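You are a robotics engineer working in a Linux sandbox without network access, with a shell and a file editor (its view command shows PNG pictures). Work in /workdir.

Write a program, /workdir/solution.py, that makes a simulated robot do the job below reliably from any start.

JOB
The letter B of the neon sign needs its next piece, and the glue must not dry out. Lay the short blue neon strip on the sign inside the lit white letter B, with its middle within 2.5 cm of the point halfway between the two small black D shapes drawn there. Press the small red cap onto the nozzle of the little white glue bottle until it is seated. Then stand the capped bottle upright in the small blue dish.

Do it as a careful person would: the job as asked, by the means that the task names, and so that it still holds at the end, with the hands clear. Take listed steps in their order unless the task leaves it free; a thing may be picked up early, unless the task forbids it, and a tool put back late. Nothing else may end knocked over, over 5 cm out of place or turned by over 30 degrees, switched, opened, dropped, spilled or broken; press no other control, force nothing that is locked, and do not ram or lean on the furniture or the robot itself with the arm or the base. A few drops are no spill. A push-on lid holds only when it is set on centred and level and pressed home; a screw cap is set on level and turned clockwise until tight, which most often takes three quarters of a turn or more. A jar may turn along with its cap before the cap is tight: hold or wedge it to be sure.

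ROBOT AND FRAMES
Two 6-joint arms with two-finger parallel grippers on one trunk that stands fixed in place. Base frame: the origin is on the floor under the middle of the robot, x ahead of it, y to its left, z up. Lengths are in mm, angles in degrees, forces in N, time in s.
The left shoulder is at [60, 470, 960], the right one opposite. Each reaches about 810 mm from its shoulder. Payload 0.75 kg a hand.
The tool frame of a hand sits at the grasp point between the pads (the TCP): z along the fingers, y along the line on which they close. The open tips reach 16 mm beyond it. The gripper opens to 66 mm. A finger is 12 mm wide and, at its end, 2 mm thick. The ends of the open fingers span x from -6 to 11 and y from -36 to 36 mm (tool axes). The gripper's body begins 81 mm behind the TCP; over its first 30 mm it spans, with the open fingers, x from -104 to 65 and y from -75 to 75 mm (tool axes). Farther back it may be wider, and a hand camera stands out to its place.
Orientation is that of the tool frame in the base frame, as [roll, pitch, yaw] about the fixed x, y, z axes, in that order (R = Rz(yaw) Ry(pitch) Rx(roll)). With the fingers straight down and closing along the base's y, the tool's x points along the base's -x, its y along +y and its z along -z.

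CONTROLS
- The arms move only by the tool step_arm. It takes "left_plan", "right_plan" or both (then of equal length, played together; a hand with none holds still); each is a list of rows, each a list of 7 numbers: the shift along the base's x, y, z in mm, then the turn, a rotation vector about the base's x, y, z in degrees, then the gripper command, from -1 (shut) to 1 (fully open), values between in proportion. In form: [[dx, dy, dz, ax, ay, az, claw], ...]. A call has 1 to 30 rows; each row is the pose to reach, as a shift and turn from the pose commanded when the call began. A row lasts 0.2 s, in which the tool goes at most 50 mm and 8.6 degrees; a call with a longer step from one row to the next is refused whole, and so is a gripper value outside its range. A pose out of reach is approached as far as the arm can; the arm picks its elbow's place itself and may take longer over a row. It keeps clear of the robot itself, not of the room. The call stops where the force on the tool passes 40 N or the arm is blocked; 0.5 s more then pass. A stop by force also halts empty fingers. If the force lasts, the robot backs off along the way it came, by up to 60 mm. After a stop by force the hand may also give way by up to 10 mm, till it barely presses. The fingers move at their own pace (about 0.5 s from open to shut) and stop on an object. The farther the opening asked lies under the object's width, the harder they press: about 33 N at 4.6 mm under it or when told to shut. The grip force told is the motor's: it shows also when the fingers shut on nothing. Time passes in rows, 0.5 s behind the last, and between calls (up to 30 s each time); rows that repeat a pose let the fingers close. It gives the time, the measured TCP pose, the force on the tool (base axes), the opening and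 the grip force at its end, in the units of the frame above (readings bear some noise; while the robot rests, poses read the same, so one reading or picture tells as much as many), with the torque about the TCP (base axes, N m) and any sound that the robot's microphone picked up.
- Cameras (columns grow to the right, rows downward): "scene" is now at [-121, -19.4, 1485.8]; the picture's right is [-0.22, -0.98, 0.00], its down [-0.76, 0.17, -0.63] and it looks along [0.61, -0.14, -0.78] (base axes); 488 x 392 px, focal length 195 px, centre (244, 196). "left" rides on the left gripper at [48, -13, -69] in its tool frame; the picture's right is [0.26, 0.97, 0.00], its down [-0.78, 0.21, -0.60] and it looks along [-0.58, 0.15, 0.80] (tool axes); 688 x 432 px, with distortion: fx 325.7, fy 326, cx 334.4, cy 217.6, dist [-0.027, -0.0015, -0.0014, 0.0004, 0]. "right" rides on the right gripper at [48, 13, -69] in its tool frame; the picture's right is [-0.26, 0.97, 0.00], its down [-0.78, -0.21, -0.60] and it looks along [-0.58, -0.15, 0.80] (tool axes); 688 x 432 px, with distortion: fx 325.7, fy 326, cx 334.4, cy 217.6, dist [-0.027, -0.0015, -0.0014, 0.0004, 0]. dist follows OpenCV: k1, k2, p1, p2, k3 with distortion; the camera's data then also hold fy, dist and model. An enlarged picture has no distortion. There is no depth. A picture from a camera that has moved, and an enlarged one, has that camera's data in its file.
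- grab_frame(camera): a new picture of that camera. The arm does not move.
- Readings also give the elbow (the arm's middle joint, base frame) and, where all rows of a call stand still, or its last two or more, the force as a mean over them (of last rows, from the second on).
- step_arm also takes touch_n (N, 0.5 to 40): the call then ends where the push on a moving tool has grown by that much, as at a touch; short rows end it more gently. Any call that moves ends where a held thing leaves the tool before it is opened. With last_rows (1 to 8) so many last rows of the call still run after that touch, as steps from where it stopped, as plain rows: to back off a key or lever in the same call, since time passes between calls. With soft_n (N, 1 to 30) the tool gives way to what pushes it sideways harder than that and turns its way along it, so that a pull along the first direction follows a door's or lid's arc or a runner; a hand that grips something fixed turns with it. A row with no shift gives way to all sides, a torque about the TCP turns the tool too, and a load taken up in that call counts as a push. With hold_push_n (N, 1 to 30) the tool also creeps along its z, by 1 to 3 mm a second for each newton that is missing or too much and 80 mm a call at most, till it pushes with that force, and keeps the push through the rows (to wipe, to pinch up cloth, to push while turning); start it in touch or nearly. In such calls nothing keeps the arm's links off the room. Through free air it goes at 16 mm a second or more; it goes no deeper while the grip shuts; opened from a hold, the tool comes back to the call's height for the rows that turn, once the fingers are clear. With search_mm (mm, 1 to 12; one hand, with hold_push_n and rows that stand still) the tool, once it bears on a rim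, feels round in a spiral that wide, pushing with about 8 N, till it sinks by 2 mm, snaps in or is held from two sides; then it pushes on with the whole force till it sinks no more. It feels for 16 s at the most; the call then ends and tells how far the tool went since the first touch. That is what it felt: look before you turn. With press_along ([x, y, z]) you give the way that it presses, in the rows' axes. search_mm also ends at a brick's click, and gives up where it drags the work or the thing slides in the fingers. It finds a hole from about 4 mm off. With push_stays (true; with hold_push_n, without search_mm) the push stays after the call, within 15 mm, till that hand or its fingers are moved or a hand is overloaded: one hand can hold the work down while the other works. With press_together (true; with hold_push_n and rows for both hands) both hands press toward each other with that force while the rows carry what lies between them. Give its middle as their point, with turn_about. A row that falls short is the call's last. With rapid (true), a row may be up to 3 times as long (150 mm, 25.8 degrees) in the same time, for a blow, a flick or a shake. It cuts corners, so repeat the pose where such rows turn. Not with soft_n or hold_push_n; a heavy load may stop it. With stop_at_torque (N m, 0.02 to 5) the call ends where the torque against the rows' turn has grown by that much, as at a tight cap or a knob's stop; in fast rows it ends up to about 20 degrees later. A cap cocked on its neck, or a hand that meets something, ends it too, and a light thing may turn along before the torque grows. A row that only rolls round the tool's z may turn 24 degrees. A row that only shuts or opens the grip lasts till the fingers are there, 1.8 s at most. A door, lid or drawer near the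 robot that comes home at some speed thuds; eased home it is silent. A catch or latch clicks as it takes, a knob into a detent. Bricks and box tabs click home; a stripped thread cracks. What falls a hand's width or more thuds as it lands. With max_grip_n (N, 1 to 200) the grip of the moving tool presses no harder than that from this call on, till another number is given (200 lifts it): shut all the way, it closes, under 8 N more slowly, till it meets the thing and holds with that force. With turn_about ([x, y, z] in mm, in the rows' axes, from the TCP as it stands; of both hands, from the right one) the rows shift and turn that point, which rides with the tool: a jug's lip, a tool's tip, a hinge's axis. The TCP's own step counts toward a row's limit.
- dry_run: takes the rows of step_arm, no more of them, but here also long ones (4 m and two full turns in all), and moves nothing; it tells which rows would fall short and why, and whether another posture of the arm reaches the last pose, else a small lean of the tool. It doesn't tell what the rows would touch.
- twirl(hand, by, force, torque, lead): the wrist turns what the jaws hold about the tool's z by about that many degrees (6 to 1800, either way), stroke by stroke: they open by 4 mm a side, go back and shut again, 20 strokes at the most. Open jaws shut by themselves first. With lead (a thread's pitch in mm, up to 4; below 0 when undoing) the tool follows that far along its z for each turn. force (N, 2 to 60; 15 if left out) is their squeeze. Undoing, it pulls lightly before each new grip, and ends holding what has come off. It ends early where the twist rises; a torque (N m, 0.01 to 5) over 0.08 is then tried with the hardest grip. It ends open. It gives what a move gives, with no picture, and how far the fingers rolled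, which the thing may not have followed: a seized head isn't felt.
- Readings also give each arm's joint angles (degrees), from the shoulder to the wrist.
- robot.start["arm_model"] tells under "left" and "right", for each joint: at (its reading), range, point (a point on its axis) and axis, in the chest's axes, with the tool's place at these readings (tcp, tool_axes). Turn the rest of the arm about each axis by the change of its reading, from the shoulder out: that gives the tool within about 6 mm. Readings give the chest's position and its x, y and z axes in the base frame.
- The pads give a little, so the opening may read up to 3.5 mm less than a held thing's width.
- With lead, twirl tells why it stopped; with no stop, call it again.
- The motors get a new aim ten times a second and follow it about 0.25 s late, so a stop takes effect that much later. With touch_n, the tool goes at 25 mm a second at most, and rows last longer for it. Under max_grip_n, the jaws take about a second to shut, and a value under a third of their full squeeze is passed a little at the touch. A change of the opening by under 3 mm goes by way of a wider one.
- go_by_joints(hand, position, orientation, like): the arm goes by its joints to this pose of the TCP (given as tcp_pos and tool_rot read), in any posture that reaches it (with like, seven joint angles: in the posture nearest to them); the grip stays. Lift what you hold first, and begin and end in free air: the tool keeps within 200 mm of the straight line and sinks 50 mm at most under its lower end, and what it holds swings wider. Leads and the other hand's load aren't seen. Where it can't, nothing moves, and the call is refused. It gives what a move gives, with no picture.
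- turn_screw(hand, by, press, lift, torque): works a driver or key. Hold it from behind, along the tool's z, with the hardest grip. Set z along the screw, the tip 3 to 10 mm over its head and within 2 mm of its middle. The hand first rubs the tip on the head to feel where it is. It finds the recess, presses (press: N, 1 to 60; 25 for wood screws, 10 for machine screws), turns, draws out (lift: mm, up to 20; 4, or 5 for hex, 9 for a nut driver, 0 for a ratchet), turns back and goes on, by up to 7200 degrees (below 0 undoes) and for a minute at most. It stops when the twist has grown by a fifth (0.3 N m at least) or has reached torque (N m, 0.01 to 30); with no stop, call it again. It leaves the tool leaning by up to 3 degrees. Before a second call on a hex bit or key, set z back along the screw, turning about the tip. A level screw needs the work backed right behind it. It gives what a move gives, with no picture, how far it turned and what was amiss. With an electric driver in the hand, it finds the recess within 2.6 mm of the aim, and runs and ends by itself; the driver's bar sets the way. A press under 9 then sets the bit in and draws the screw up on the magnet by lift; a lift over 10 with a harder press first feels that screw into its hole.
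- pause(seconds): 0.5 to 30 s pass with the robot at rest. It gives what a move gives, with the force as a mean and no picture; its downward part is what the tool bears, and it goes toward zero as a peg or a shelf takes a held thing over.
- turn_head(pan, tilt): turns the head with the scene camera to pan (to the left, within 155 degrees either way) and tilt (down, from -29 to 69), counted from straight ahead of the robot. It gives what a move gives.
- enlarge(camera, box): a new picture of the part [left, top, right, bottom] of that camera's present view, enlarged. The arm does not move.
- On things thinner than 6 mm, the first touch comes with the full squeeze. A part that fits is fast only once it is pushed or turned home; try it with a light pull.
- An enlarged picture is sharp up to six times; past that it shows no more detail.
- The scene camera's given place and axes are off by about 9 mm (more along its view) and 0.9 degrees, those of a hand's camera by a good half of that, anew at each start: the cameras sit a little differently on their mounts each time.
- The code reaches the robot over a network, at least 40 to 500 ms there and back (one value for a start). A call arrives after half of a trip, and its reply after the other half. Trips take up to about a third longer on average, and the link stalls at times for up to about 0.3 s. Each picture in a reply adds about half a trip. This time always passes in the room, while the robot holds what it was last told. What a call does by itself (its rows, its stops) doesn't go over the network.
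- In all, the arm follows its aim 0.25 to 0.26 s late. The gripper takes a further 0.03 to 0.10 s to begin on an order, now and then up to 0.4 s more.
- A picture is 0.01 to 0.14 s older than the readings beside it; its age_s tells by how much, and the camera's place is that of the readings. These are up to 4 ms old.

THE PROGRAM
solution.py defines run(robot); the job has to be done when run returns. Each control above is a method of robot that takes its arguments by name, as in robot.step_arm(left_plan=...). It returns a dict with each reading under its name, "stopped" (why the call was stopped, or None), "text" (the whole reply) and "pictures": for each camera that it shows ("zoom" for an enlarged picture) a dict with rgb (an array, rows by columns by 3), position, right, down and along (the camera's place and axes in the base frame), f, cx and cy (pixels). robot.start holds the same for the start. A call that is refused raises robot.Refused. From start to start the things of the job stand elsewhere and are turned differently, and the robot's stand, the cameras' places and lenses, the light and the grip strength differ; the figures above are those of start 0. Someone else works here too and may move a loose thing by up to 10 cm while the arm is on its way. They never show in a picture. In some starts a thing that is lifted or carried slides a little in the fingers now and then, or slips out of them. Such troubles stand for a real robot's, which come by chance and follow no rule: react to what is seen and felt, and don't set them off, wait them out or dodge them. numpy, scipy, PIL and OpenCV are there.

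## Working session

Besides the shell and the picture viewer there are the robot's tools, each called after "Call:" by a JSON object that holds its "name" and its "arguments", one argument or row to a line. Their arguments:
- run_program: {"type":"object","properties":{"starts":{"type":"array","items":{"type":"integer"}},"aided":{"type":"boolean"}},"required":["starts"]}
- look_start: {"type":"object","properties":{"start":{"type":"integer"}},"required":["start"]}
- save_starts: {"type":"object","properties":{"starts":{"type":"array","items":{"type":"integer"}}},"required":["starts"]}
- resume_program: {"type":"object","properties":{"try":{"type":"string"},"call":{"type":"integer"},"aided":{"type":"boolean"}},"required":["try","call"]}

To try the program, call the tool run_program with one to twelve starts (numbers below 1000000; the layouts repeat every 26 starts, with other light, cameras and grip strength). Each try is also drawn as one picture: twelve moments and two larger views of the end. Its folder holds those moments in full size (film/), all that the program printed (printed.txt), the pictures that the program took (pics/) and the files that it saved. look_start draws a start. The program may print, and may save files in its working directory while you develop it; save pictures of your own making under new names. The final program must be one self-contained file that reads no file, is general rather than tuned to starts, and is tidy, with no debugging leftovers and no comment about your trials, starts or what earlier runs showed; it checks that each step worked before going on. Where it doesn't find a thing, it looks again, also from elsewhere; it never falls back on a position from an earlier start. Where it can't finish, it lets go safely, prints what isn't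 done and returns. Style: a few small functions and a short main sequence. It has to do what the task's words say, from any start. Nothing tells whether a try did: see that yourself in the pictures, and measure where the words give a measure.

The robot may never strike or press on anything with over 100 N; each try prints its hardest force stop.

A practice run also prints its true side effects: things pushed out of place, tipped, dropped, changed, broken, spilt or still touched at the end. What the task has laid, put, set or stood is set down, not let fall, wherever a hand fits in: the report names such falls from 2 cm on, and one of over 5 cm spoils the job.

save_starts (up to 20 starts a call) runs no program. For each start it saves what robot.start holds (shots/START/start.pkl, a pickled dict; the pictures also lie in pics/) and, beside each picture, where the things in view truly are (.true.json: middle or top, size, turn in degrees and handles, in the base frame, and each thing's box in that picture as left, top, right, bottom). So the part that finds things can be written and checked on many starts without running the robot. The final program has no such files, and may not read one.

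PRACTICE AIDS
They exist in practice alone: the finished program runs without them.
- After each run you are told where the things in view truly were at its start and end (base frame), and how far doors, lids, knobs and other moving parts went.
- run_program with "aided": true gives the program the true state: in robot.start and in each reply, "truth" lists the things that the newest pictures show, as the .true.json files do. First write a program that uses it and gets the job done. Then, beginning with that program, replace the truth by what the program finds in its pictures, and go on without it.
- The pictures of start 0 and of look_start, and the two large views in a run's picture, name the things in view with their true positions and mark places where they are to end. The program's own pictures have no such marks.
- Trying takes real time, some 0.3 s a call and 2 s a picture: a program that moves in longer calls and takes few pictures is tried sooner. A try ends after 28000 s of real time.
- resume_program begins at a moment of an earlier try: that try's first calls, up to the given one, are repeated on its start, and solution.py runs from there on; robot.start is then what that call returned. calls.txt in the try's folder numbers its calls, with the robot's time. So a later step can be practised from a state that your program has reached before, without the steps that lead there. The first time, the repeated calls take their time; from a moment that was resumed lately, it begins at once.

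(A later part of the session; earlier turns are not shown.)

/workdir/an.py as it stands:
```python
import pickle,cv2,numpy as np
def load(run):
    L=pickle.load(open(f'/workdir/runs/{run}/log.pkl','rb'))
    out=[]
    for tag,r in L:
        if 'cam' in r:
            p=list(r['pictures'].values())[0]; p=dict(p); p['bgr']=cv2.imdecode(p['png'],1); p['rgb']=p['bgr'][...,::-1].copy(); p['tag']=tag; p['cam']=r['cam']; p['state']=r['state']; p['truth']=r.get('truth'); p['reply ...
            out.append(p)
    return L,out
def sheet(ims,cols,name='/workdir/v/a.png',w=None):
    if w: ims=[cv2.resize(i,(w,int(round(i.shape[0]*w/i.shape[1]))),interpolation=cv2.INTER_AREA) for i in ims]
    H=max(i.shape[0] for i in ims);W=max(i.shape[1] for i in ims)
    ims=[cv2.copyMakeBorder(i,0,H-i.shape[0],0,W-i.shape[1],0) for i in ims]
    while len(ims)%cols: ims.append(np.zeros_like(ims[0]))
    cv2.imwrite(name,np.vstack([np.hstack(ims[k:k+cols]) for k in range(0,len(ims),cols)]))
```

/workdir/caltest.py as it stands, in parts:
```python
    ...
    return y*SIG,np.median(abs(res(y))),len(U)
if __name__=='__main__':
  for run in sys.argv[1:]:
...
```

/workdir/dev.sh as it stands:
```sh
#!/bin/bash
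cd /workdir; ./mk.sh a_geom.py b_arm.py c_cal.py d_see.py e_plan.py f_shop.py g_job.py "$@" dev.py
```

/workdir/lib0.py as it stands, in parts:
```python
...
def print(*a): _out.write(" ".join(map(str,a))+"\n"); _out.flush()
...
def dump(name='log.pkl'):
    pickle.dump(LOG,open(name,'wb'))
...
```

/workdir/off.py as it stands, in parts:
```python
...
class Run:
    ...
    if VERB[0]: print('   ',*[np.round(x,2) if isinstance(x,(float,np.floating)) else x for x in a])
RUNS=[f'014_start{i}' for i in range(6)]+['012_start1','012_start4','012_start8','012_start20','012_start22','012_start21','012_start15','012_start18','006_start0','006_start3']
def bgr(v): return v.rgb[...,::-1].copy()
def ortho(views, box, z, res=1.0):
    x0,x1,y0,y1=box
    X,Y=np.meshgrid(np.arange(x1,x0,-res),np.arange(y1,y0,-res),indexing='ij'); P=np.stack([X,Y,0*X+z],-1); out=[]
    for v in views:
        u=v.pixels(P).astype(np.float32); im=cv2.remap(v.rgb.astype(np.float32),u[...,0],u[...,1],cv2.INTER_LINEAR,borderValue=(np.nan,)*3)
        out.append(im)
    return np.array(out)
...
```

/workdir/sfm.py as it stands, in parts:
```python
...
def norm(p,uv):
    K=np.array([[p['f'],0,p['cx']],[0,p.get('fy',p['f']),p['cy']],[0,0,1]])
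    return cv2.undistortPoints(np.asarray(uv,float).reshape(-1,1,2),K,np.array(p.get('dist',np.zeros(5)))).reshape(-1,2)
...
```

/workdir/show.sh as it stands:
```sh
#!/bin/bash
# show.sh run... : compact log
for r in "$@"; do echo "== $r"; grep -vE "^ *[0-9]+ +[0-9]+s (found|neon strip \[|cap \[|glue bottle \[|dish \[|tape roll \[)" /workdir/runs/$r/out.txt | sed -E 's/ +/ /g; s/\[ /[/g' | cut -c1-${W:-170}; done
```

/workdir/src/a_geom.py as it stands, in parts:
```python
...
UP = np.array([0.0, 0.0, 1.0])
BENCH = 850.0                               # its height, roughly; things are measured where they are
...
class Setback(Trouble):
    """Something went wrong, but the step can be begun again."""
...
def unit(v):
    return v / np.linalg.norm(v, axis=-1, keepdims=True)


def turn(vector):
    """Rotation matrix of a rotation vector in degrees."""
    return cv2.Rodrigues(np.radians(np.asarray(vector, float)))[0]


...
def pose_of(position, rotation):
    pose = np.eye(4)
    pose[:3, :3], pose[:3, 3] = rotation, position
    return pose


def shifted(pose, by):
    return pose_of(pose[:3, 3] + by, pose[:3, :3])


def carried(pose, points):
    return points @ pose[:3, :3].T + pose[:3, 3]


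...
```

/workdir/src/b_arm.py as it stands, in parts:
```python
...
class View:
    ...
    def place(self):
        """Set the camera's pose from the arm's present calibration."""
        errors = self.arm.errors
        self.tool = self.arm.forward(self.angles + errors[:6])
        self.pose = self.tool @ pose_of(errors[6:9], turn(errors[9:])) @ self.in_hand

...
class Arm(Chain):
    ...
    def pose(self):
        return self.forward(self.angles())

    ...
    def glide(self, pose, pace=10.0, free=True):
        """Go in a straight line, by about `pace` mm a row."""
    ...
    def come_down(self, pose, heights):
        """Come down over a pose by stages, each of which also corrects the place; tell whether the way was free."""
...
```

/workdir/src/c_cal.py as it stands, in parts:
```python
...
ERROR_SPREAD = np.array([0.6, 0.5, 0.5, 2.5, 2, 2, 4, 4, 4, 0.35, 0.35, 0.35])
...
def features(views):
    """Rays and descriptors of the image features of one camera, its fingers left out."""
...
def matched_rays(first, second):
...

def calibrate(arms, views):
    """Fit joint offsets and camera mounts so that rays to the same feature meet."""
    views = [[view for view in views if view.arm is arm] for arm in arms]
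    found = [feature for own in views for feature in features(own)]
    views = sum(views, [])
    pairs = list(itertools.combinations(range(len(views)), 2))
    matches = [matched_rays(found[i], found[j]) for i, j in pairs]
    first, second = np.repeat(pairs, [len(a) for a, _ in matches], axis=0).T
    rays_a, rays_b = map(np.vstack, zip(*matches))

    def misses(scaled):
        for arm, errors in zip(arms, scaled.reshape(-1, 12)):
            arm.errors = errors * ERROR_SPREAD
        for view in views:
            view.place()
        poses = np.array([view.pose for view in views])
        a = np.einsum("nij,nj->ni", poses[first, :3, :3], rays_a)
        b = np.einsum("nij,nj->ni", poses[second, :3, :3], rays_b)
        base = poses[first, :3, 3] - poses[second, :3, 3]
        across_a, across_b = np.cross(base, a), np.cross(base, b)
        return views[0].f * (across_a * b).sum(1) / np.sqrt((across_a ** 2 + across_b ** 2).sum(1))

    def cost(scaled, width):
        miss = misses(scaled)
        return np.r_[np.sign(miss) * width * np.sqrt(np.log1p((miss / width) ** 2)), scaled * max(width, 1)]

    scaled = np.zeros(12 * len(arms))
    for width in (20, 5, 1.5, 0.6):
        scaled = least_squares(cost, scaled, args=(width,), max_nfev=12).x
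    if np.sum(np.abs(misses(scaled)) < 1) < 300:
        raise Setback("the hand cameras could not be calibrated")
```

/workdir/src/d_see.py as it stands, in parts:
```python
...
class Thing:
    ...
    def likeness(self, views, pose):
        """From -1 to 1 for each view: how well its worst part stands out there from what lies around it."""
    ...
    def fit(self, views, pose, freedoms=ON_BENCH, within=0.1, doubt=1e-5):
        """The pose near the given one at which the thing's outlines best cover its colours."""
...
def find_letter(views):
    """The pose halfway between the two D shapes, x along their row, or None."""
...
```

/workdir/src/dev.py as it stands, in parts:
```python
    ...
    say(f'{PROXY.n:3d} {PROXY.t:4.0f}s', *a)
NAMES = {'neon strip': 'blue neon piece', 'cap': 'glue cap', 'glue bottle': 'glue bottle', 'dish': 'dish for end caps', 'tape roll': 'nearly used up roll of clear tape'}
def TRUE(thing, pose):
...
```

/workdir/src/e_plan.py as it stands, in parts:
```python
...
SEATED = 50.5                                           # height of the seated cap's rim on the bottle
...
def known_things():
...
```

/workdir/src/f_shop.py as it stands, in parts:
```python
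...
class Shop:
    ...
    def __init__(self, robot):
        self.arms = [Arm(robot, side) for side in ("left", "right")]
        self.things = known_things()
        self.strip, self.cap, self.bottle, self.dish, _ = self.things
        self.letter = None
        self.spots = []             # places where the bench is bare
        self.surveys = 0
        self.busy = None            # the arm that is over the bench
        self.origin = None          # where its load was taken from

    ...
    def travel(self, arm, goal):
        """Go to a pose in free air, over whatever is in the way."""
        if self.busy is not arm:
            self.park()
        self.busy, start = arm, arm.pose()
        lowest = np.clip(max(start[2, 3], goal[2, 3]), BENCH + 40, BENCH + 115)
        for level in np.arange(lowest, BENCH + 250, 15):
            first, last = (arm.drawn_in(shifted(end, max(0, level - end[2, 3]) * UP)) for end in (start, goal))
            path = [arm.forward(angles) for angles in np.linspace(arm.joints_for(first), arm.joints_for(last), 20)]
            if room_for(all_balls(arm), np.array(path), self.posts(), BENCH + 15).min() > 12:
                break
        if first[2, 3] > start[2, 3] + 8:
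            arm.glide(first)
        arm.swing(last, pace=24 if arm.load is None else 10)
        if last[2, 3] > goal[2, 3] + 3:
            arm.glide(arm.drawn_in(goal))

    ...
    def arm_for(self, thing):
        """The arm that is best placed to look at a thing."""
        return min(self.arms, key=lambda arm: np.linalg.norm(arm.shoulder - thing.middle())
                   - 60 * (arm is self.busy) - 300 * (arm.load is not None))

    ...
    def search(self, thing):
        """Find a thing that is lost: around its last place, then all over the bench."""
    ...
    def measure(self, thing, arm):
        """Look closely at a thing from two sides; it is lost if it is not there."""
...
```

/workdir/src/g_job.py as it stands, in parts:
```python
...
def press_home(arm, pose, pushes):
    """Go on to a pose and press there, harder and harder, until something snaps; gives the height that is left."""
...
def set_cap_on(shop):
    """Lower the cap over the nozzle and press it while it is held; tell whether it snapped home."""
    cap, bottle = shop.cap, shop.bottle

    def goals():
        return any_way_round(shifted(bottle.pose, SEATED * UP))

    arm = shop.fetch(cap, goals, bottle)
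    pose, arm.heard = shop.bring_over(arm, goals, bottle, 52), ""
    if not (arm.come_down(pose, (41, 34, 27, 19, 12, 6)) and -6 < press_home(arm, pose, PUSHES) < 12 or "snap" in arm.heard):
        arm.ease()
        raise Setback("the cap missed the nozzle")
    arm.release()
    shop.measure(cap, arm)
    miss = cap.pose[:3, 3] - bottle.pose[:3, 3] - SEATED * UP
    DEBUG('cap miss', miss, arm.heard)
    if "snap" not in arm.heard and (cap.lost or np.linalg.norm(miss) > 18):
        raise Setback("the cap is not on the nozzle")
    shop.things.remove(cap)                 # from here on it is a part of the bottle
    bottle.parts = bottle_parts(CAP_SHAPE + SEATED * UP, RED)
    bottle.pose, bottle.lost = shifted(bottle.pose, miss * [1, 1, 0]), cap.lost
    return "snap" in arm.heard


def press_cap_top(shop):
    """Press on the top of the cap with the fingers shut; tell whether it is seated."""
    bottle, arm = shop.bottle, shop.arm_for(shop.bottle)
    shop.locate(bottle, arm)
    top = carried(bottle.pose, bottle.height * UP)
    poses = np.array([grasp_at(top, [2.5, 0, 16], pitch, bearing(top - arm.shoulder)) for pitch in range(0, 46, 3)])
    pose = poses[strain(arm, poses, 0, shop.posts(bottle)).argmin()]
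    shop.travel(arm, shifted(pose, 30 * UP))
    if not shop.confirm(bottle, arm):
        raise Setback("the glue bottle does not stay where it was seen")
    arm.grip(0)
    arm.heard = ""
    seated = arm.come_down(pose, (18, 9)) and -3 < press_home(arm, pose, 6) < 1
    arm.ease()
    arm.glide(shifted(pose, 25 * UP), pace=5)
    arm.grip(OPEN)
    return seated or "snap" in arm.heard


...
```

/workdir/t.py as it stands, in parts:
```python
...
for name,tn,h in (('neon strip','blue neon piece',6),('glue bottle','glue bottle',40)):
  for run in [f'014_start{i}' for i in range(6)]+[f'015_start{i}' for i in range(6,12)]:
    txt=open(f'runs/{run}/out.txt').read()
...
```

```bash
cd /workdir && cat > plane.py <<'EOF'
from off import *
import multiprocessing as mp
def data(run):
    f=f'/tmp/m_{run}.pkl'
    R=Run(run); V=R.views[:20]
    if not os.path.exists(f):
        own=[[v for v in V if v.arm is a] for a in R.arms.values()]
        found=[x for o in own for x in features(o)]
        pairs=list(itertools.combinations(range(20),2))
        matches=[matched_rays(found[i],found[j]) for i,j in pairs]
        first,second=np.repeat(pairs,[len(a) for a,_ in matches],axis=0).T
        ra,rb=map(np.vstack,zip(*matches))
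        pickle.dump((first,second,ra,rb),open(f,'wb'))
    return R,V,pickle.load(open(f,'rb'))
def tri(V,M):
    first,second,ra,rb=M
    P=np.array([v.pose for v in V])
    a=np.einsum("nij,nj->ni",P[first,:3,:3],ra); b=np.einsum("nij,nj->ni",P[second,:3,:3],rb)
    base=P[second,:3,3]-P[first,:3,3]; n=np.cross(a,b)
    t=(np.cross(base,b)*n).sum(1)/(n*n).sum(1)
    return P[first,:3,3]+t[:,None]*a, np.abs((base*unit(n)).sum(1)), np.linalg.norm(n,axis=1)
def one(run):
    R,V,M=data(run); X,d,s=tri(V,M); ok=(d<1)&(s>0.15)
    return run,X[ok]
RUNS=[f'014_start{i}' for i in range(6)]+[f'015_start{i}' for i in range(6,12)]+[f'019_start{i}' for i in (12,13,14,16)]+['012_start20','012_start22','012_start21','012_start15','012_start18']
if __name__=='__main__':
    import matplotlib; matplotlib.use('Agg'); import matplotlib.pyplot as plt
    res=mp.Pool(6).map(one,RUNS)
    fig,ax=plt.subplots(3,4,figsize=(18,11))
    for (run,X),i in zip([res[k] for k in (0,3,11,12,15,16)],range(6)):
        a=ax.flat[2*i]; m=np.abs(X[:,2]-853)<20
        c=a.scatter(-X[m,1],X[m,0],c=X[m,2],s=3,cmap='jet',vmin=840,vmax=866); a.set_title(run); a.set_xlim(-700,700); a.set_ylim(200,900); plt.colorbar(c,ax=a)
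        ax.flat[2*i+1].hist(X[:,2],np.arange(835,880,.5))
    plt.tight_layout(); plt.savefig('v/a.png',dpi=80)
    for run,X in res:
        h,e=np.histogram(X[:,2],np.arange(830,880,1)); print(run,len(X),e[h.argmax()],h.max())
EOF
nproc; python3 plane.py
```

```text
2Traceback (most recent call last):
  File "/workdir/plane.py", line 27, in <module>
    import matplotlib; matplotlib.use('Agg'); import matplotlib.pyplot as plt
    ^^^^^^^^^^^^^^^^^
ModuleNotFoundError: No module named 'matplotlib'
```

```bash
cd /workdir && python3 - <<'EOF'
s=open('plane.py').read()
a=s.index("if __name__")
s=s[:a]+'''if __name__=='__main__':
    res=mp.Pool(2).map(one,RUNS); ims=[]
    for run,X in [res[k] for k in (0,3,11,12,15,16)]:
        im=np.full((420,700,3),255,np.uint8); m=np.abs(X[:,2]-853)<20
        col=cv2.applyColorMap(np.uint8(np.clip((X[m,2]-842)/24*255,0,255)),cv2.COLORMAP_JET)[:,0]
        for p,c in zip(X[m],col): cv2.circle(im,(int(350-p[1]*.55),int(420-(p[0]-200)*.55)),1,[int(x) for x in c],-1)
        h,e=np.histogram(X[:,2],np.arange(835,880,.5))
        for i,k in enumerate(h): cv2.line(im,(20+3*i,90),(20+3*i,90-int(80*k/h.max())),(0,0,255) if i==30 else (0,0,0),2)
        cv2.putText(im,run,(400,30),0,.7,(0,0,0),2); ims.append(im)
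    cv2.imwrite('v/a.png',np.vstack([np.hstack(ims[i:i+2]) for i in (0,2,4)]))
    for run,X in res:
        h,e=np.histogram(X[:,2],np.arange(830,880,1)); print(run,len(X),e[h.argmax()],h.max())
'''
open('plane.py','w').write(s)
EOF
time python3 plane.py
```

```text
014_start0 1110 851 66
014_start1 1023 853 68
014_start2 1180 848 64
014_start3 1177 853 71
014_start4 1307 849 85
014_start5 1284 862 82
015_start6 1232 857 63
015_start7 1301 851 106
015_start8 1126 854 75
015_start9 1566 848 120
015_start10 1342 853 86
015_start11 1156 863 81
019_start12 1156 855 68
019_start13 929 856 52
019_start14 1128 851 58
019_start16 1419 847 102
012_start20 1059 851 44
012_start22 1315 848 93
012_start21 1257 863 65
012_start15 1460 850 83
012_start18 1368 851 90
real	3m43.449s
user	6m55.015s
sys	0m4.696s
```

View /workdir/v/a.png

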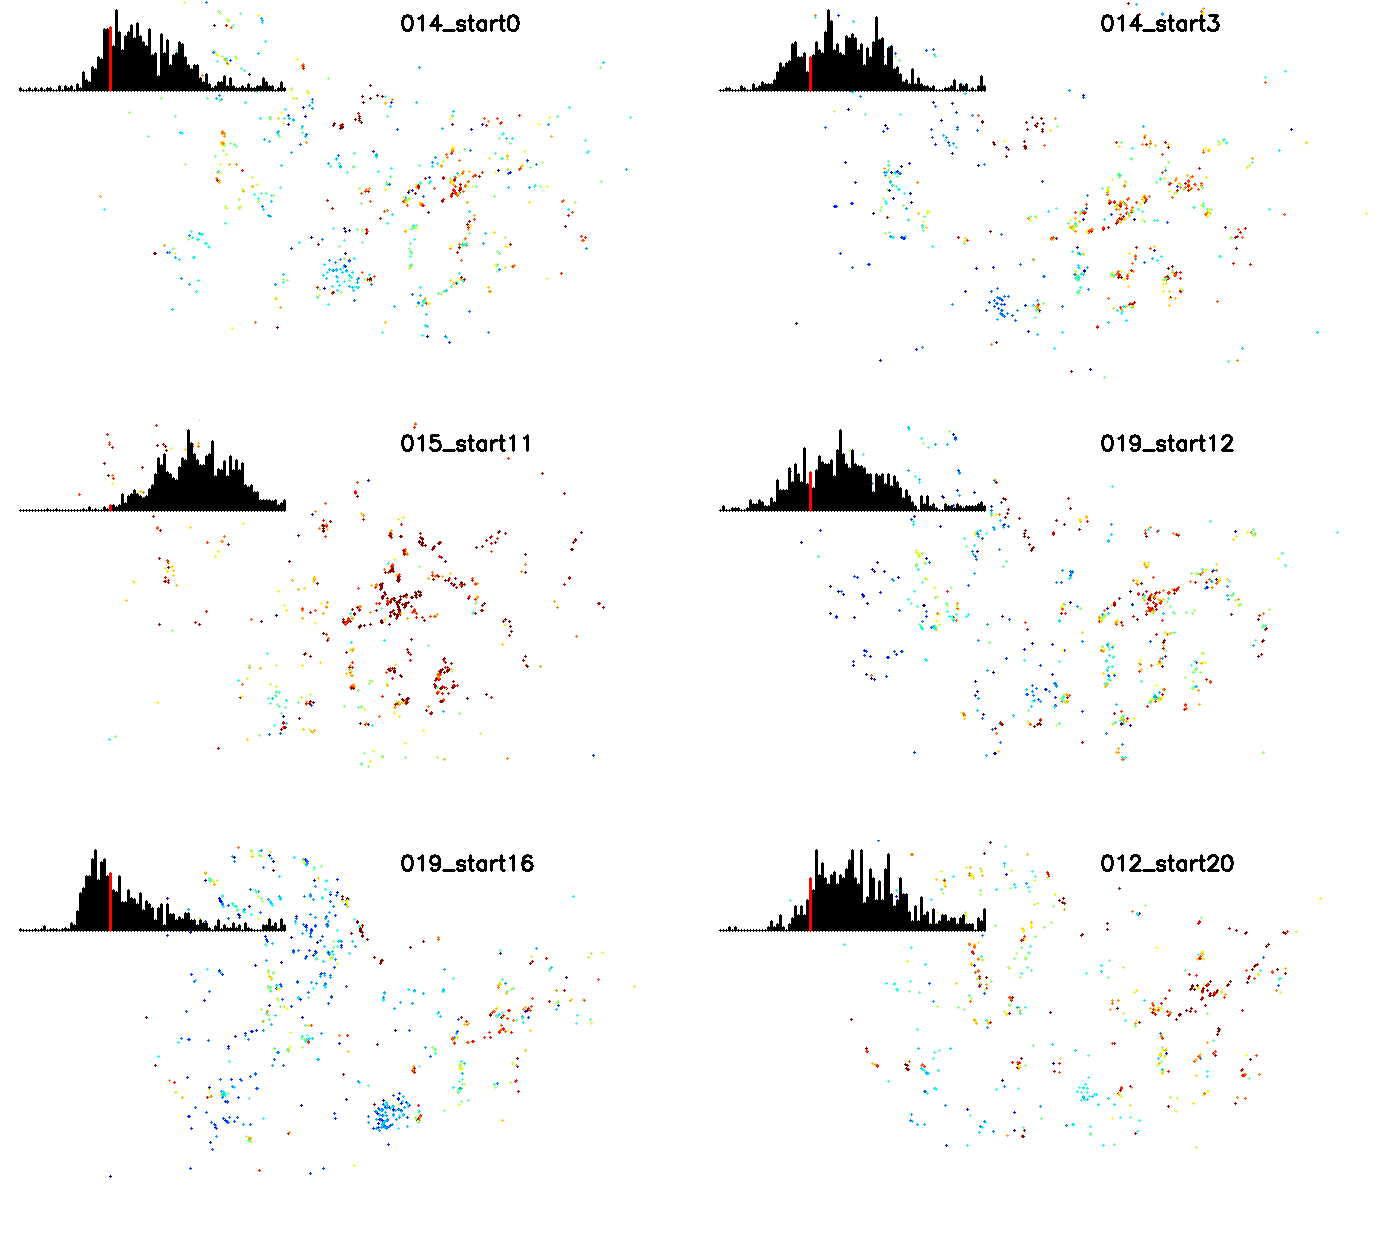

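```bash
cd /workdir && cat > plane2.py <<'EOF'
from plane import *
import re
for run in RUNS:
    D=pickle.load(open(f'/workdir/runs/{run}/log.pkl','rb'))
    txt=open(f'runs/{run}/out.txt').read()
    zs={}
    for m in re.finditer(r'measure (neon strip|cap|glue bottle|dish) (\w+).*vs true \[([^\]]*)\]',txt):
        zs.setdefault(m.group(1)[:4]+m.group(2)[0],float(m.group(3).split()[2]))
    R,V,M=data(run); X,d,s=tri(V,M); ok=(d<1)&(s>0.15)&(np.abs(X[:,2]-855)<25); z=np.sort(X[ok,2])
    print(run,zs,'| low40',z[:int(.4*len(z))].mean().round(1),'p50',np.median(z).round(1),'mean',z.mean().round(1), 'mount z',[D['errors'][h][8].round(1) for h in ('left','right')])
EOF
python3 plane2.py
```

```text
014_start0 {'neonr': 0.3, 'gluel': -1.0, 'capl': -2.7, 'dishl': 0.6} | low40 850.0 p50 855.2 mean 856.4 mount z [np.float64(6.3), np.float64(7.6)]
014_start1 {'neonl': -0.8, 'gluel': -1.2, 'capl': -1.5} | low40 850.0 p50 855.7 mean 856.4 mount z [np.float64(7.5), np.float64(-7.3)]
014_start2 {'neonr': -0.7, 'gluel': -1.3, 'capl': -1.9} | low40 848.5 p50 854.6 mean 855.4 mount z [np.float64(-0.3), np.float64(6.2)]
014_start3 {'neonl': -0.8, 'gluel': -1.7, 'capl': -1.0, 'dishl': -1.1} | low40 849.2 p50 855.9 mean 856.2 mount z [np.float64(-3.6), np.float64(-3.5)]
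014_start4 {'neonr': 0.8, 'gluer': 0.3, 'capr': -0.5} | low40 849.3 p50 854.0 mean 855.7 mount z [np.float64(-1.1), np.float64(5.9)]
014_start5 {'neonl': 1.2} | low40 850.9 p50 856.5 mean 856.8 mount z [np.float64(-2.5), np.float64(-1.5)]
015_start6 {'neonr': 4.3, 'gluel': 2.8, 'capl': 2.3, 'dishl': 3.3} | low40 853.5 p50 859.1 mean 859.9 mount z [np.float64(8.0), np.float64(-5.8)]
015_start7 {'neonr': 2.7, 'gluer': 1.0, 'capr': 0.8, 'dishl': 2.9, 'gluel': 1.0} | low40 850.7 p50 854.9 mean 856.7 mount z [np.float64(-5.6), np.float64(0.8)]
015_start8 {'neonl': -0.6, 'gluel': -1.4, 'capl': -1.0, 'dishl': -0.2} | low40 849.4 p50 855.3 mean 855.6 mount z [np.float64(2.6), np.float64(-2.4)]
015_start9 {'neonr': -0.5, 'gluer': -0.3, 'capr': -1.4, 'dishl': 1.4, 'gluel': -1.0} | low40 848.6 p50 853.4 mean 854.7 mount z [np.float64(-0.7), np.float64(-8.8)]
015_start10 {'neonl': 0.3, 'neonr': -0.2, 'gluel': -1.2, 'capl': -2.1, 'dishl': -0.5} | low40 849.9 p50 855.2 mean 856.2 mount z [np.float64(8.7), np.float64(-3.5)]
015_start11 {'gluel': 5.6, 'capl': 5.0, 'dishl': 5.9} | low40 858.5 p50 864.8 mean 864.8 mount z [np.float64(5.8), np.float64(8.5)]
019_start12 {'neonr': -0.4, 'gluer': -2.9, 'capr': -3.1, 'dishl': -0.5, 'gluel': -1.2} | low40 848.7 p50 855.4 mean 855.8 mount z [np.float64(1.4), np.float64(-4.1)]
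019_start13 {'neonr': 2.4, 'gluel': 0.9, 'capl': -0.1, 'dishl': 1.7} | low40 852.2 p50 857.6 mean 858.3 mount z [np.float64(3.0), np.float64(3.5)]
019_start14 {'neonl': 1.4, 'neonr': 2.1, 'gluel': 0.1, 'capl': -0.9, 'dishl': 1.1} | low40 851.5 p50 856.8 mean 857.3 mount z [np.float64(-6.3), np.float64(0.3)]
019_start16 {'neonr': 0.3, 'gluer': -1.2, 'capr': -0.5, 'dishl': -1.4, 'gluel': -1.1} | low40 847.0 p50 851.3 mean 853.6 mount z [np.float64(2.5), np.float64(-0.9)]
012_start20 {} | low40 852.0 p50 858.0 mean 859.0 mount z [np.float64(-6.0), np.float64(0.3)]
012_start22 {} | low40 847.9 p50 852.2 mean 854.5 mount z [np.float64(-2.5), np.float64(-0.9)]
012_start21 {} | low40 851.3 p50 857.7 mean 857.9 mount z [np.float64(-10.4), np.float64(3.4)]
012_start15 {} | low40 846.1 p50 851.4 mean 853.3 mount z [np.float64(-1.0), np.float64(-4.5)]
012_start18 {} | low40 849.9 p50 854.6 mean 856.1 mount z [np.float64(-1.3), np.float64(-5.0)]
```

```bash
cd /workdir && python3 - <<'EOF'
def sub(p, a, b):
    s=open(p).read(); assert s.count(a)==1, (p, a, s.count(a)); open(p,'w').write(s.replace(a,b))
s=open('src/c_cal.py').read()
a=s.index('def calibrate')
s=s[:a]+'''def calibrate(arms, views):
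    """Fit joint offsets and camera mounts so that rays to the same feature meet, the lowest ones on the bench."""
    views = [[view for view in views if view.arm is arm] for arm in arms]
    found = [feature for own in views for feature in features(own)]
    views = sum(views, [])
    pairs = list(itertools.combinations(range(len(views)), 2))
    matches = [matched_rays(found[i], found[j]) for i, j in pairs]
    first, second = np.repeat(pairs, [len(a) for a, _ in matches], axis=0).T
    rays_a, rays_b = map(np.vstack, zip(*matches))

    def misses(scaled):
        """By how many pixels the rays miss each other, and the heights at which they pass."""
        for arm, errors in zip(arms, scaled.reshape(-1, 12)):
            arm.errors = errors * ERROR_SPREAD
        for view in views:
            view.place()
        poses = np.array([view.pose for view in views])
        a = np.einsum("nij,nj->ni", poses[first, :3, :3], rays_a)
        b = np.einsum("nij,nj->ni", poses[second, :3, :3], rays_b)
        base, normal = poses[first, :3, 3] - poses[second, :3, 3], np.cross(a, b)
        across_a, across_b = np.cross(base, a), np.cross(base, b)
        return (views[0].f * (across_a * b).sum(1) / np.sqrt((across_a ** 2 + across_b ** 2).sum(1)),
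                poses[first, 2, 3] - a[:, 2] * (across_b * normal).sum(1) / (normal ** 2).sum(1))

    def cost(scaled, width):
        miss, heights = misses(scaled)
        bench = np.percentile(heights, range(10, 31)).mean()
        return np.r_[np.sign(miss) * width * np.sqrt(np.log1p((miss / width) ** 2)), scaled * max(width, 1), GAUGE * (bench - BENCH)]

    scaled = np.zeros(12 * len(arms))
    for width in (20, 5, 1.5, 0.6):
        scaled = least_squares(cost, scaled, args=(width,), max_nfev=12).x
    if np.sum(np.abs(misses(scaled)[0]) < 1) < 300:
        raise Setback("the hand cameras could not be calibrated")
'''
open('src/c_cal.py','w').write(s)
EOF
cat > plane3.py <<'EOF'
import os; os.environ['OMP_NUM_THREADS']='1'; os.environ['OPENBLAS_NUM_THREADS']='1'
from plane import *
import off, re
cv2.setNumThreads(1)
def one(run):
    R,V,M=data(run); X,d,s=tri(V,M); out=f"{run} stat {np.percentile(X[:,2],range(10,31)).mean():.1f} "
    first,second,ra,rb=M
    pairs=list(itertools.combinations(range(20),2)); it=None
    arms=list(R.arms.values()); things=known_things()
    NAMES = {'neon strip': 'blue neon piece', 'cap': 'glue cap', 'glue bottle': 'glue bottle', 'dish': 'dish for end caps'}
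    txt=open(f'runs/{run}/out.txt').read()
    m=re.search(r'measure cap (\w+) (\[[^\]]*\])(?:.*\n)*? *(\d+) +\d+s down',txt)
    for G in (0,1.5):
        off.GAUGE=G; off.features=lambda own: range(10)
        it=iter([(ra[(first==i)&(second==j)],rb[(first==i)&(second==j)]) for i,j in pairs]); off.matched_rays=lambda a,b: next(it)
        calibrate(arms,V)
        for v in R.views: v.place()
        X,d,s=tri(V,M); out+=f"\n    G={G} stat {np.percentile(X[:,2],range(10,31)).mean():.1f} inl {(d<.5).sum()} "
        for th,h in zip(things[:3],(6,16.3,40)):
            mm=re.search(r'(\d+) +\d+s measure %s (\w+) \[([^\]]*)\]'%th.name,txt)
            if not mm: continue
            n=int(mm.group(1)); W=[v for v in R.views if v.n<=n][-2:]; t=R.T[NAMES[th.name]]; c=np.array(t['centre'])
            p=th.fit(W,pose_of(np.array(mm.group(3).split(),float),np.eye(3))); 
            if th.name=='neon strip': p=max([th.fit(W,pose_of(np.array(mm.group(3).split(),float),turn([0,0,y]))) for y in (0,180)],key=lambda p:th.likeness(W,p).mean())
            out+=f" {th.name[:4]} {np.round(p[:3,3]+h*UP-c,1)}"
            if th.name=='cap' and m:
                a=R.arms[m.group(1)]; a.reply=R.log[int(m.group(3))][2]; tip=min(carried(a.pose(),np.array([[-3.5,0,16],[8.5,0,16]]))[:,2])
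                out+=f" tip-cap {tip-p[2,3]:.1f}"
    return re.sub(r' +',' ',out)
if __name__=='__main__':
    for o in mp.Pool(2).imap(one,RUNS[:16]): print(o,flush=True)
EOF
time python3 plane3.py
```

```text
014_start0 stat 850.1 
 G=0 stat 850.1 inl 1664 neon [ 1.5 -6.1 0.5] cap [ 0. -6.8 -2.7] tip-cap 1.4 glue [ 1.5 -7.8 -0.9]
 G=1.5 stat 850.0 inl 1662 neon [ 1.7 -6.1 0.1] cap [ 0. -6.7 -2.7] tip-cap 1.3 glue [ 1.5 -7.9 -1. ]
014_start1 stat 850.4 
 G=0 stat 850.4 inl 1402 neon [ 3.8 0.4 -0.8] cap [ 2.2 -1. -1.4] tip-cap 1.4 glue [ 2.2 -1. -1.3]
 G=1.5 stat 850.1 inl 1411 neon [ 4. 0.4 -1.2] cap [ 2.2 -1. -1.7] tip-cap 1.6 glue [ 2.1 -1. -1.4]
014_start2 stat 848.6 
 G=0 stat 848.6 inl 1764 neon [ 2. -1.6 -1.1] cap [-0.2 -3.3 -2. ] tip-cap 1.8 glue [ 0.6 -3.8 -1.1]
 G=1.5 stat 849.6 inl 1757 neon [ 1.7 -1.5 0. ] cap [-0.4 -3.4 -1.2] tip-cap 1.6 glue [ 0.4 -3.8 -0.5]
014_start3 stat 849.1 
 G=0 stat 849.1 inl 1649 neon [ 2. 4.1 -0.9] cap [ 0.2 2.7 -0.9] tip-cap 1.6 glue [ 0.2 3.1 -1.4]
 G=1.5 stat 849.8 inl 1656 neon [ 1.6 4. -0.3] cap [ 0.2 2.6 -0.4] tip-cap 1.5 glue [ 0.3 2.9 -1. ]
014_start4 stat 849.7 
 G=0 stat 849.7 inl 2134 neon [ 0.7 -1.1 0.8] cap [-1.5 -1.3 -0.4] tip-cap 1.3 glue [-0.4 -1.4 0.3]
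 G=1.5 stat 849.9 inl 2133 neon [ 0.6 -1. 1. ] cap [-1.5 -1.2 -0.3] tip-cap 1.3 glue [-0.5 -1.5 0.4]
014_start5 stat 850.0 
 G=0 stat 850.0 inl 1814 neon [9.6 2.3 1.2]
 G=1.5 stat 850.0 inl 1816 neon [9.9 2.3 1.5]
015_start6 stat 854.3 
 G=0 stat 854.3 inl 1804 neon [ 0.7 -6. 4.5] cap [-1.8 -4.2 2.3] tip-cap 0.7 glue [ 0.2 -5.2 2.8]
 G=1.5 stat 851.1 inl 1780 neon [ 1.5 -6.3 1.8] cap [-1.3 -3.8 -0.1] tip-cap 1.4 glue [ 0.6 -4.9 0.4]
015_start7 stat 850.7 
 G=0 stat 850.7 inl 2065 neon [7.5 2. 2.8] cap [5.5 1.6 0.8] tip-cap 1.1 glue [6.9 1.8 1. ]
 G=1.5 stat 850.2 inl 2066 neon [7.8 1.9 2.6] cap [5.5 1.5 0.6] tip-cap 1.2 glue [7. 1.7 0.6]
015_start8 stat 848.2 
 G=0 stat 848.2 inl 1796 neon [ 8. -0.7 -0.7] cap [ 5.1 -1.7 -0.9] tip-cap 1.1 glue [ 5.8 -1.7 -1.4]
 G=1.5 stat 849.6 inl 1776 neon [ 7.5 -0.8 0.4] cap [ 4.9 -1.8 0. ] tip-cap 0.8 glue [ 5.5 -1.7 -0.3]
015_start9 stat 849.0 
 G=0 stat 849.0 inl 2529 neon [ 4.7 -2.1 -0.4] cap [ 2.3 -2.1 -1.4] tip-cap 2.2 glue [ 3.5 -2.4 -0.3]
 G=1.5 stat 849.7 inl 2516 neon [ 4.7 -2.1 0.3] cap [ 2.3 -2. -1. ] tip-cap 2.0 glue [ 3.2 -2.6 0.3]
015_start10 stat 849.4 
 G=0 stat 849.4 inl 2047 neon [ 7. -4.5 0.4] cap [ 5.1 -4. -2.1] tip-cap 1.3 glue [ 7.1 -4.8 -1.2]
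 G=1.5 stat 849.8 inl 2055 neon [ 7.6 -4.6 0.4] cap [ 5. -4.1 -1.8] tip-cap 1.2 glue [ 6.9 -4.9 -0.7]
015_start11 stat 859.1 
 G=0 stat 859.1 inl 1719 cap [-5.6 2.4 4.9] tip-cap 1.2 glue [-6.7 2.3 5.6]
 G=1.5 stat 852.2 inl 1621 cap [-4.7 3.4 0.5] tip-cap 2.3 glue [-5.8 3. 1.1]
019_start12 stat 848.0 
 G=0 stat 848.0 inl 1673 neon [ 5.1 1.7 -0.7] cap [ 3.5 1. -3.1] tip-cap 1.9 glue [ 3.4 1.1 -2.8]
 G=1.5 stat 849.5 inl 1662 neon [4.7 1.7 0.7] cap [ 3.4 1.1 -2. ] tip-cap 1.5 glue [ 3.1 1.2 -1.9]
019_start13 stat 851.9 
 G=0 stat 851.9 inl 1410 neon [3. 7.7 2.6] cap [ 1.9 2.7 -0.1] tip-cap 1.6 glue [-0.1 2.5 0.8]
 G=1.5 stat 850.5 inl 1400 neon [3.8 7.7 1. ] cap [ 2.2 2.7 -1.4] tip-cap 2.0 glue [ 0.2 2.5 -0.3]
019_start14 stat 852.0 
 G=0 stat 852.0 inl 1740 neon [3.6 1.9 1.7] cap [ 2.2 -0.7 -0.9] tip-cap 1.4 glue [ 1.7 -0.7 0.1]
 G=1.5 stat 850.5 inl 1733 neon [4.2 2.1 0.3] cap [ 2.5 -0.4 -1.9] tip-cap 1.7 glue [ 1.9 -0.5 -0.9]
019_start16 stat 847.4 
 G=0 stat 847.4 inl 2238 neon [4.4 5.9 0.1] cap [ 3.3 2.4 -0.5] tip-cap -0.1 glue [ 2.3 2.7 -1.2]
 G=1.5 stat 849.2 inl 2253 neon [4.6 6.2 1.3] cap [3.1 2.7 0.5] tip-cap -0.4 glue [1.8 2.7 0.2]
real	1m44.750s
user	3m16.960s
sys	0m0.794s
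```

```bash
cd /workdir && sed -i 's/GAUGE \* (bench - BENCH)/1.5 * (bench - BENCH)/' src/c_cal.py && cat > t.py <<'EOF'
from off import *
R=Run('019_start14'); V=R.views[:20]
L=find_letter(V); s=np.array(R.T['neon sign']['centre']); goal=s+[-65,323,0]+np.array([3.6,1.9,0])
box=(goal[0]-110,goal[0]+130,goal[1]-120,goal[1]+130)
O=ortho(V,box,855.5,0.4); O[O.mean(3)<40]=np.nan
im=np.uint8(np.nan_to_num(np.nanmedian(O,0)))[...,::-1].copy()
def px(p): return (int((box[3]-p[1])/.4),int((box[1]-p[0])/.4))
cv2.circle(im,px(goal),4,(0,0,255),-1); cv2.circle(im,px(goal),int(25/.4),(0,0,255),1); cv2.circle(im,px(L[:3,3]),4,(0,255,0),-1)
f=cv2.imread('runs/019_start14/film.png'); print(f.shape, L[:3,3], goal)
cv2.imwrite('v/a.png',im)
EOF
python3 t.py 2>&1 | grep -v Warn
```

```text
  im=np.uint8(np.nan_to_num(np.nanmedian(O,0)))[...,::-1].copy()
(1000, 1280, 3) [466.12 -57.62 854.  ] [466.6 -51.1 857. ]
```

View /workdir/v/a.png

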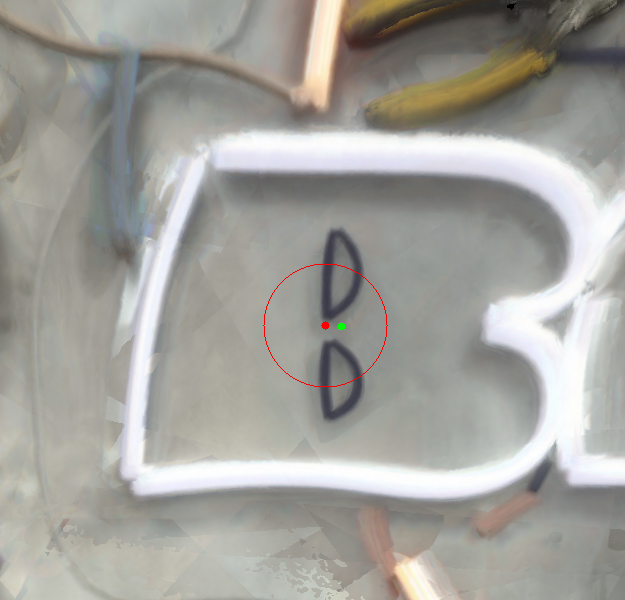

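View /workdir/runs/019_start14/film.png

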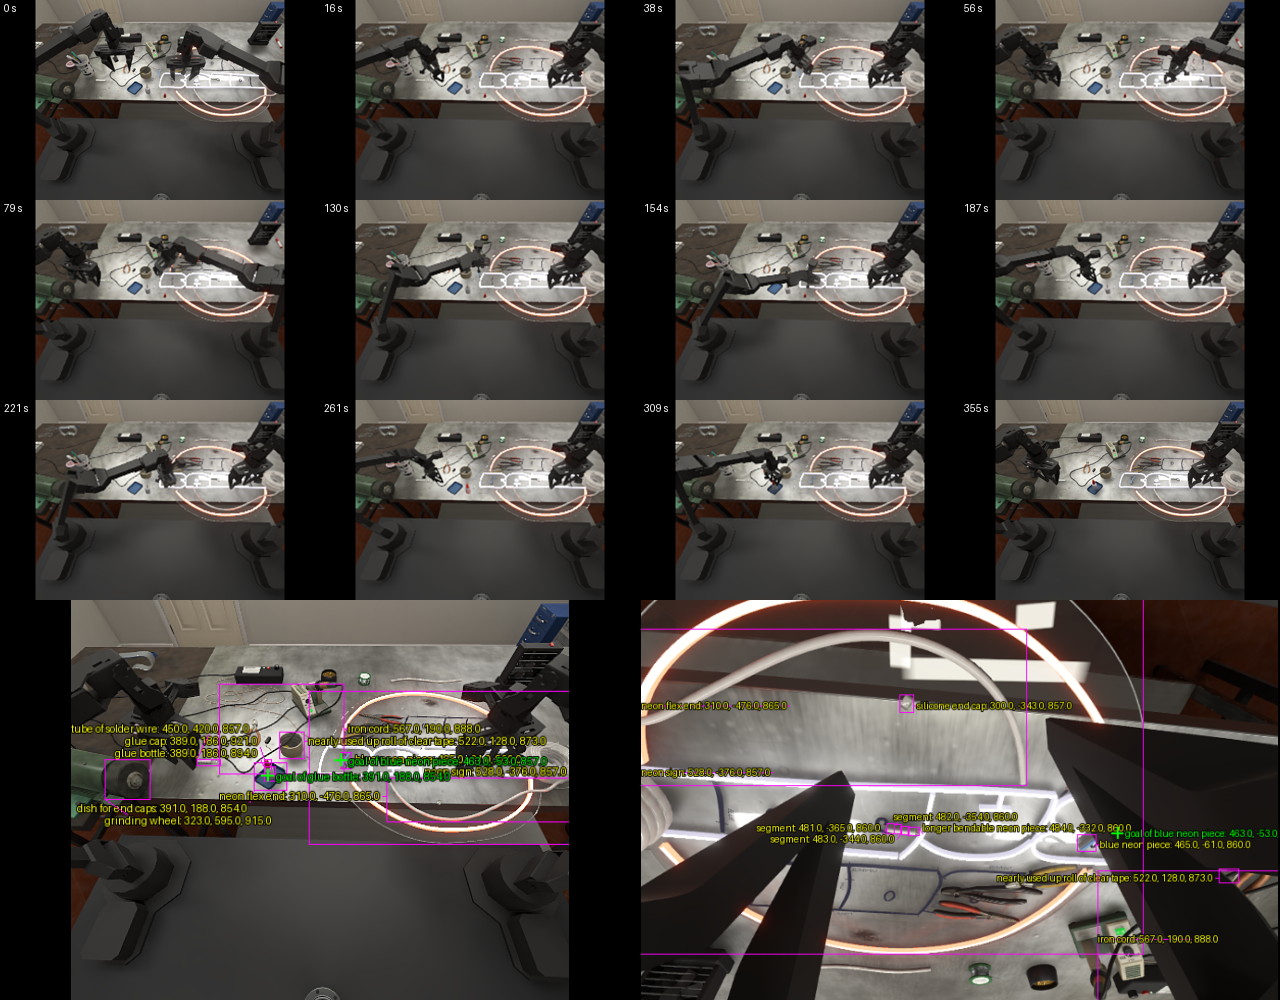

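```bash
cd /workdir && for s in 8 11 12 13 14 16; do echo == $s; grep -E "press|cap miss" runs/019_start$s/out.txt | sed -E 's/ +/ /g' | cut -c1-120; done; W=150 ./show.sh 019_start12 | sed -n 22,50p
python3 - <<'EOF'
def sub(p, a, b):
    s=open(p).read(); assert s.count(a)==1, (p, a, s.count(a)); open(p,'w').write(s.replace(a,b))
sub('/workdir/src/f_shop.py','''        if first[2, 3] > start[2, 3] + 8:
            arm.glide(first)
''','''        if first[2, 3] > start[2, 3] + 8 and not any(arm.glide(first) for _ in range(3)):
            raise Setback(f"the {arm.side} hand cannot rise")
''')
sub('/workdir/src/g_job.py','PUSHES','4')
EOF
./dev.sh
```

```text
== 8
104 215s press [ 1.66 -0.8 3.59 -0.26 -0.69 -0.55] [6.5, -5.6, 12.0] 
105 216s press [ 0.99 0.23 2.97 -0.41 -0.28 -0.23] [2.0, -2.6, 10.6] 
106 218s press [ 0.38 1.01 2.44 -0.08 -0.17 0.11] [10.2, -6.4, 14.8] 
107 219s press [-3.7 4.49 -1.8 0.85 0.88 0.21] [-6.3, 5.8, 8.2] snap
115 232s cap miss [-0.32 1.37 -0.52] snap
== 11
340 663s press [ 0.72 -0.6 2.88 -0.24 -0.25 -0. ] [6.4, -4.6, 12.7] 
341 664s press [ 0.6 -0.72 2.16 -0.38 -0.26 -0.02] [1.6, -2.5, 9.7] 
342 666s press [ 0.16 0.19 1.33 0.05 -0.38 0.01] [1.4, -0.5, 12.1] 
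343 667s press [-0.13 0.49 0.94 0.12 -0.3 0.01] [1.9, -1.7, 13.5] 
352 683s cap miss [-1.28 1.1 -0.53] snap
== 12
101 213s press [ 0.65 0.1 4.14 0.69 -0.09 -0.17] [-0.1, 1.7, 4.4] 
102 215s press [-0.28 -0.98 3.5 0.21 -0.13 -0.1 ] [-5.3, -7.9, 3.9] 
103 216s press [-0.34 -1.64 3.61 -0.18 0.39 -0.14] [-9.5, -13.4, 6.9] 
104 217s press [-0.34 -1.73 3.22 -0.23 0.52 -0.19] [6.2, 7.1, 15.7] 
113 232s cap miss [-1.86 -1.97 4.63] 
123 251s press [ 0.56 0.81 4.28 0.43 -0.26 -0.02] [6.4, 7.3, 8.6] 
124 252s press [-1.27 -1.26 0.34 -0.18 0.13 -0.51] [-3.3, -5.9, 4.0] 
125 254s press [-2.1 -1.93 -0.36 -0.51 0.33 -0.2 ] [-10.0, -14.9, 4.5] snap
== 13
103 228s press [ 1.09 -0.67 3.23 -0.02 -0.8 -0.46] [3.5, -2.7, 10.0] 
104 229s press [-0.05 0.32 2.36 0.25 -0.49 -0.41] [0.7, 1.4, 9.7] 
105 230s press [-1.13 1.75 1.33 0.43 0.1 -0.41] [-3.1, 4.5, 10.3] 
106 232s press [-1.93 2.69 -2.75 0.81 0.46 0.26] [5.4, -3.1, 15.7] snap
114 246s cap miss [-0.48 0.68 -0.96] snap
== 14
106 236s press [ 0.64 -0.71 3.21 -0.29 -0.06 0.03] [2.2, -3.2, 9.6] 
107 237s press [ 0.66 0.08 1.43 -0.28 0.07 -0.07] [0.7, -1.8, 6.9] 
108 238s press [-0.17 1.16 -2.21 0.26 0.36 -0.06] [0.9, -0.8, 8.5] snap
116 253s cap miss [ 0.96 -0.96 -0.71] snap
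== 16
 98 213s press [ 0.89 1.75 3.49 0.49 -0.31 0.15] [11.8, 13.7, 14.0] 
 99 214s press [-1.51 -1.54 -0.39 -0.44 -0.01 -0.22] [-2.2, -4.4, 3.9] snap
107 228s cap miss [-2.44 -0.98 -0.96] snap
 82 184s move cap right cost 0.69 pitch 27.0 27.0 slack 167.34 62.82 [51. 25. 98. 5. 30. -10.] [53. 38. 64. 2. 51. -5.]
 85 189s confirm cap shift [-0.04 -0.04 -0.04] 0.89 0.88 vs true [3.5 1. -3.1] tilt 0/0
 88 194s down [-0.03 0.6 1.95 0.32 -0.11 0.09]
 89 196s eased [-0.26 0.61 1.94 0.1 -0.08 0.05]
 90 198s gripped [-0.17 1.33 3.45 0.15 -0. 0.2 ] 18.7 19.5
 93 204s confirm glue bottle shift [0.13 -0. -0. ] 0.64 0.64 vs true [3.5 1.1 -2.9] tilt 0/0
 94 204s in hand cap [-2.09 0.55 -1.62 -1.86 0.8 -0. ] [0.68] [0.82] vs true [3.9 1.1 -6.4] tilt 2/0 vs true [4.6 2.3 -4. ] tilt 2/2
101 213s press [0.65 0.1 4.14 0.69 -0.09 -0.17] [-0.1, 1.7, 4.4] 
102 215s press [-0.28 -0.98 3.5 0.21 -0.13 -0.1 ] [-5.3, -7.9, 3.9] 
103 216s press [-0.34 -1.64 3.61 -0.18 0.39 -0.14] [-9.5, -13.4, 6.9] 
104 217s press [-0.34 -1.73 3.22 -0.23 0.52 -0.19] [6.2, 7.1, 15.7] 
113 232s measure cap right [421.65 29.12 902.23] shift [-1.59 0.05 1.58 0. 0. -0.71] [0.85 0.84] vs true [3.7 2.1 -3.5] tilt 4/0
113 232s cap miss [-1.86 -1.97 4.63] 
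117 240s measure glue bottle right [421.96 29.49 851.11] shift [0.3 0.37 4.01 0. 0. -2.27] [0.74 0.78] vs true [3. 0.5 1.1] tilt 0/0
119 243s confirm glue bottle shift [0.29 0.02 -0.09] 0.72 0.72 vs true [3.2 0.5 1. ] tilt 0/0
123 251s press [0.56 0.81 4.28 0.43 -0.26 -0.02] [6.4, 7.3, 8.6] 
124 252s press [-1.27 -1.26 0.34 -0.18 0.13 -0.51] [-3.3, -5.9, 4.0] 
 SOUND 125 heard snap
125 254s press [-2.1 -1.93 -0.36 -0.51 0.33 -0.2 ] [-10.0, -14.9, 4.5] snap
128 259s bottle miss [-88.17 -55.22 3.02]
128 259s move glue bottle left cost 0.16 pitch 12.0 12.0 slack 62.33 153.59 [50. 40. 64. 1. 64. -5.] [45. 22. 95. 1. 51. -5.]
128 259s move glue bottle left cost 0.16 pitch 12.0 12.0 slack 62.33 153.59 [50. 40. 64. 1. 64. -5.] [45. 22. 95. 1. 51. -5.]
134 275s measure dish left [391.44 129.7 849.47] shift [-0.76 0.59 1.47 0. 0. 0.21] [0.77 0.83] vs true [1.4 -1.3 -0.5] tilt None/0
138 284s measure glue bottle left [421.27 27.18 848.82] shift [-0.98 -2.33 -2.2 0. 0. 7.65] [0.68 0.67] vs true [2.3 -1.8 -1.2] tilt 0/0
138 284s move glue bottle left cost 0.16 pitch 12.0 12.0 slack 61.7 154.11 [51. 40. 63. -1. 64. 4.] [45. 22. 95. 1. 52. -5.]
141 289s confirm glue bottle shift [0.05 0. -0.28] 0.76 0.76 vs true [2.3 -1.8 -1.5] tilt 0/0
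144 296s down [-0.61 -0.63 -2.21 0.19 -0.35 0.14]
145 298s eased [-0.57 0.54 -1.15 0.54 -0.29 0.05]
146 300s gripped [-0.85 -0.54 -0.65 0.4 -0.43 0.06] 29.8 15.8
```

```bash
cd /workdir && python3 - <<'EOF'
def sub(p, a, b):
    s=open(p).read(); assert s.count(a)==1, (p, a, s.count(a)); open(p,'w').write(s.replace(a,b))
p='src/g_job.py'
sub(p,'''    shop.measure(cap, arm)
    miss = cap.pose[:3, 3] - bottle.pose[:3, 3] - SEATED * UP
''','''    shop.measure(cap, arm)
    shop.seat = bottle.pose[:3, 3] + SEATED * UP
    miss = cap.pose[:3, 3] - shop.seat
''')
sub(p,'''    bottle, arm = shop.bottle, shop.arm_for(shop.bottle)
''','''    cap, bottle, arm = shop.cap, shop.bottle, shop.arm_for(shop.bottle)
''')
sub(p,'''    seated = arm.come_down(pose, (18, 9)) and -3 < press_home(arm, pose, 6) < 1
''','''    pressed = arm.come_down(pose, (18, 9)) and press_home(arm, pose, 6) > -6
''')
sub(p,'''    return seated or "snap" in arm.heard
''','''    if "snap" in arm.heard:
        return True
    cap.pose = shifted(bottle.pose, SEATED * UP)
    shop.measure(cap, arm)
    return pressed and not cap.lost and cap.pose[2, 3] < shop.seat[2] + 1
''')
sub('src/f_shop.py','''        self.letter = None
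''','''        self.letter = None
        self.seat = None            # where the cap's rim has to come on the bottle
''')
EOF
./dev.sh
```

```text
(no output)
```

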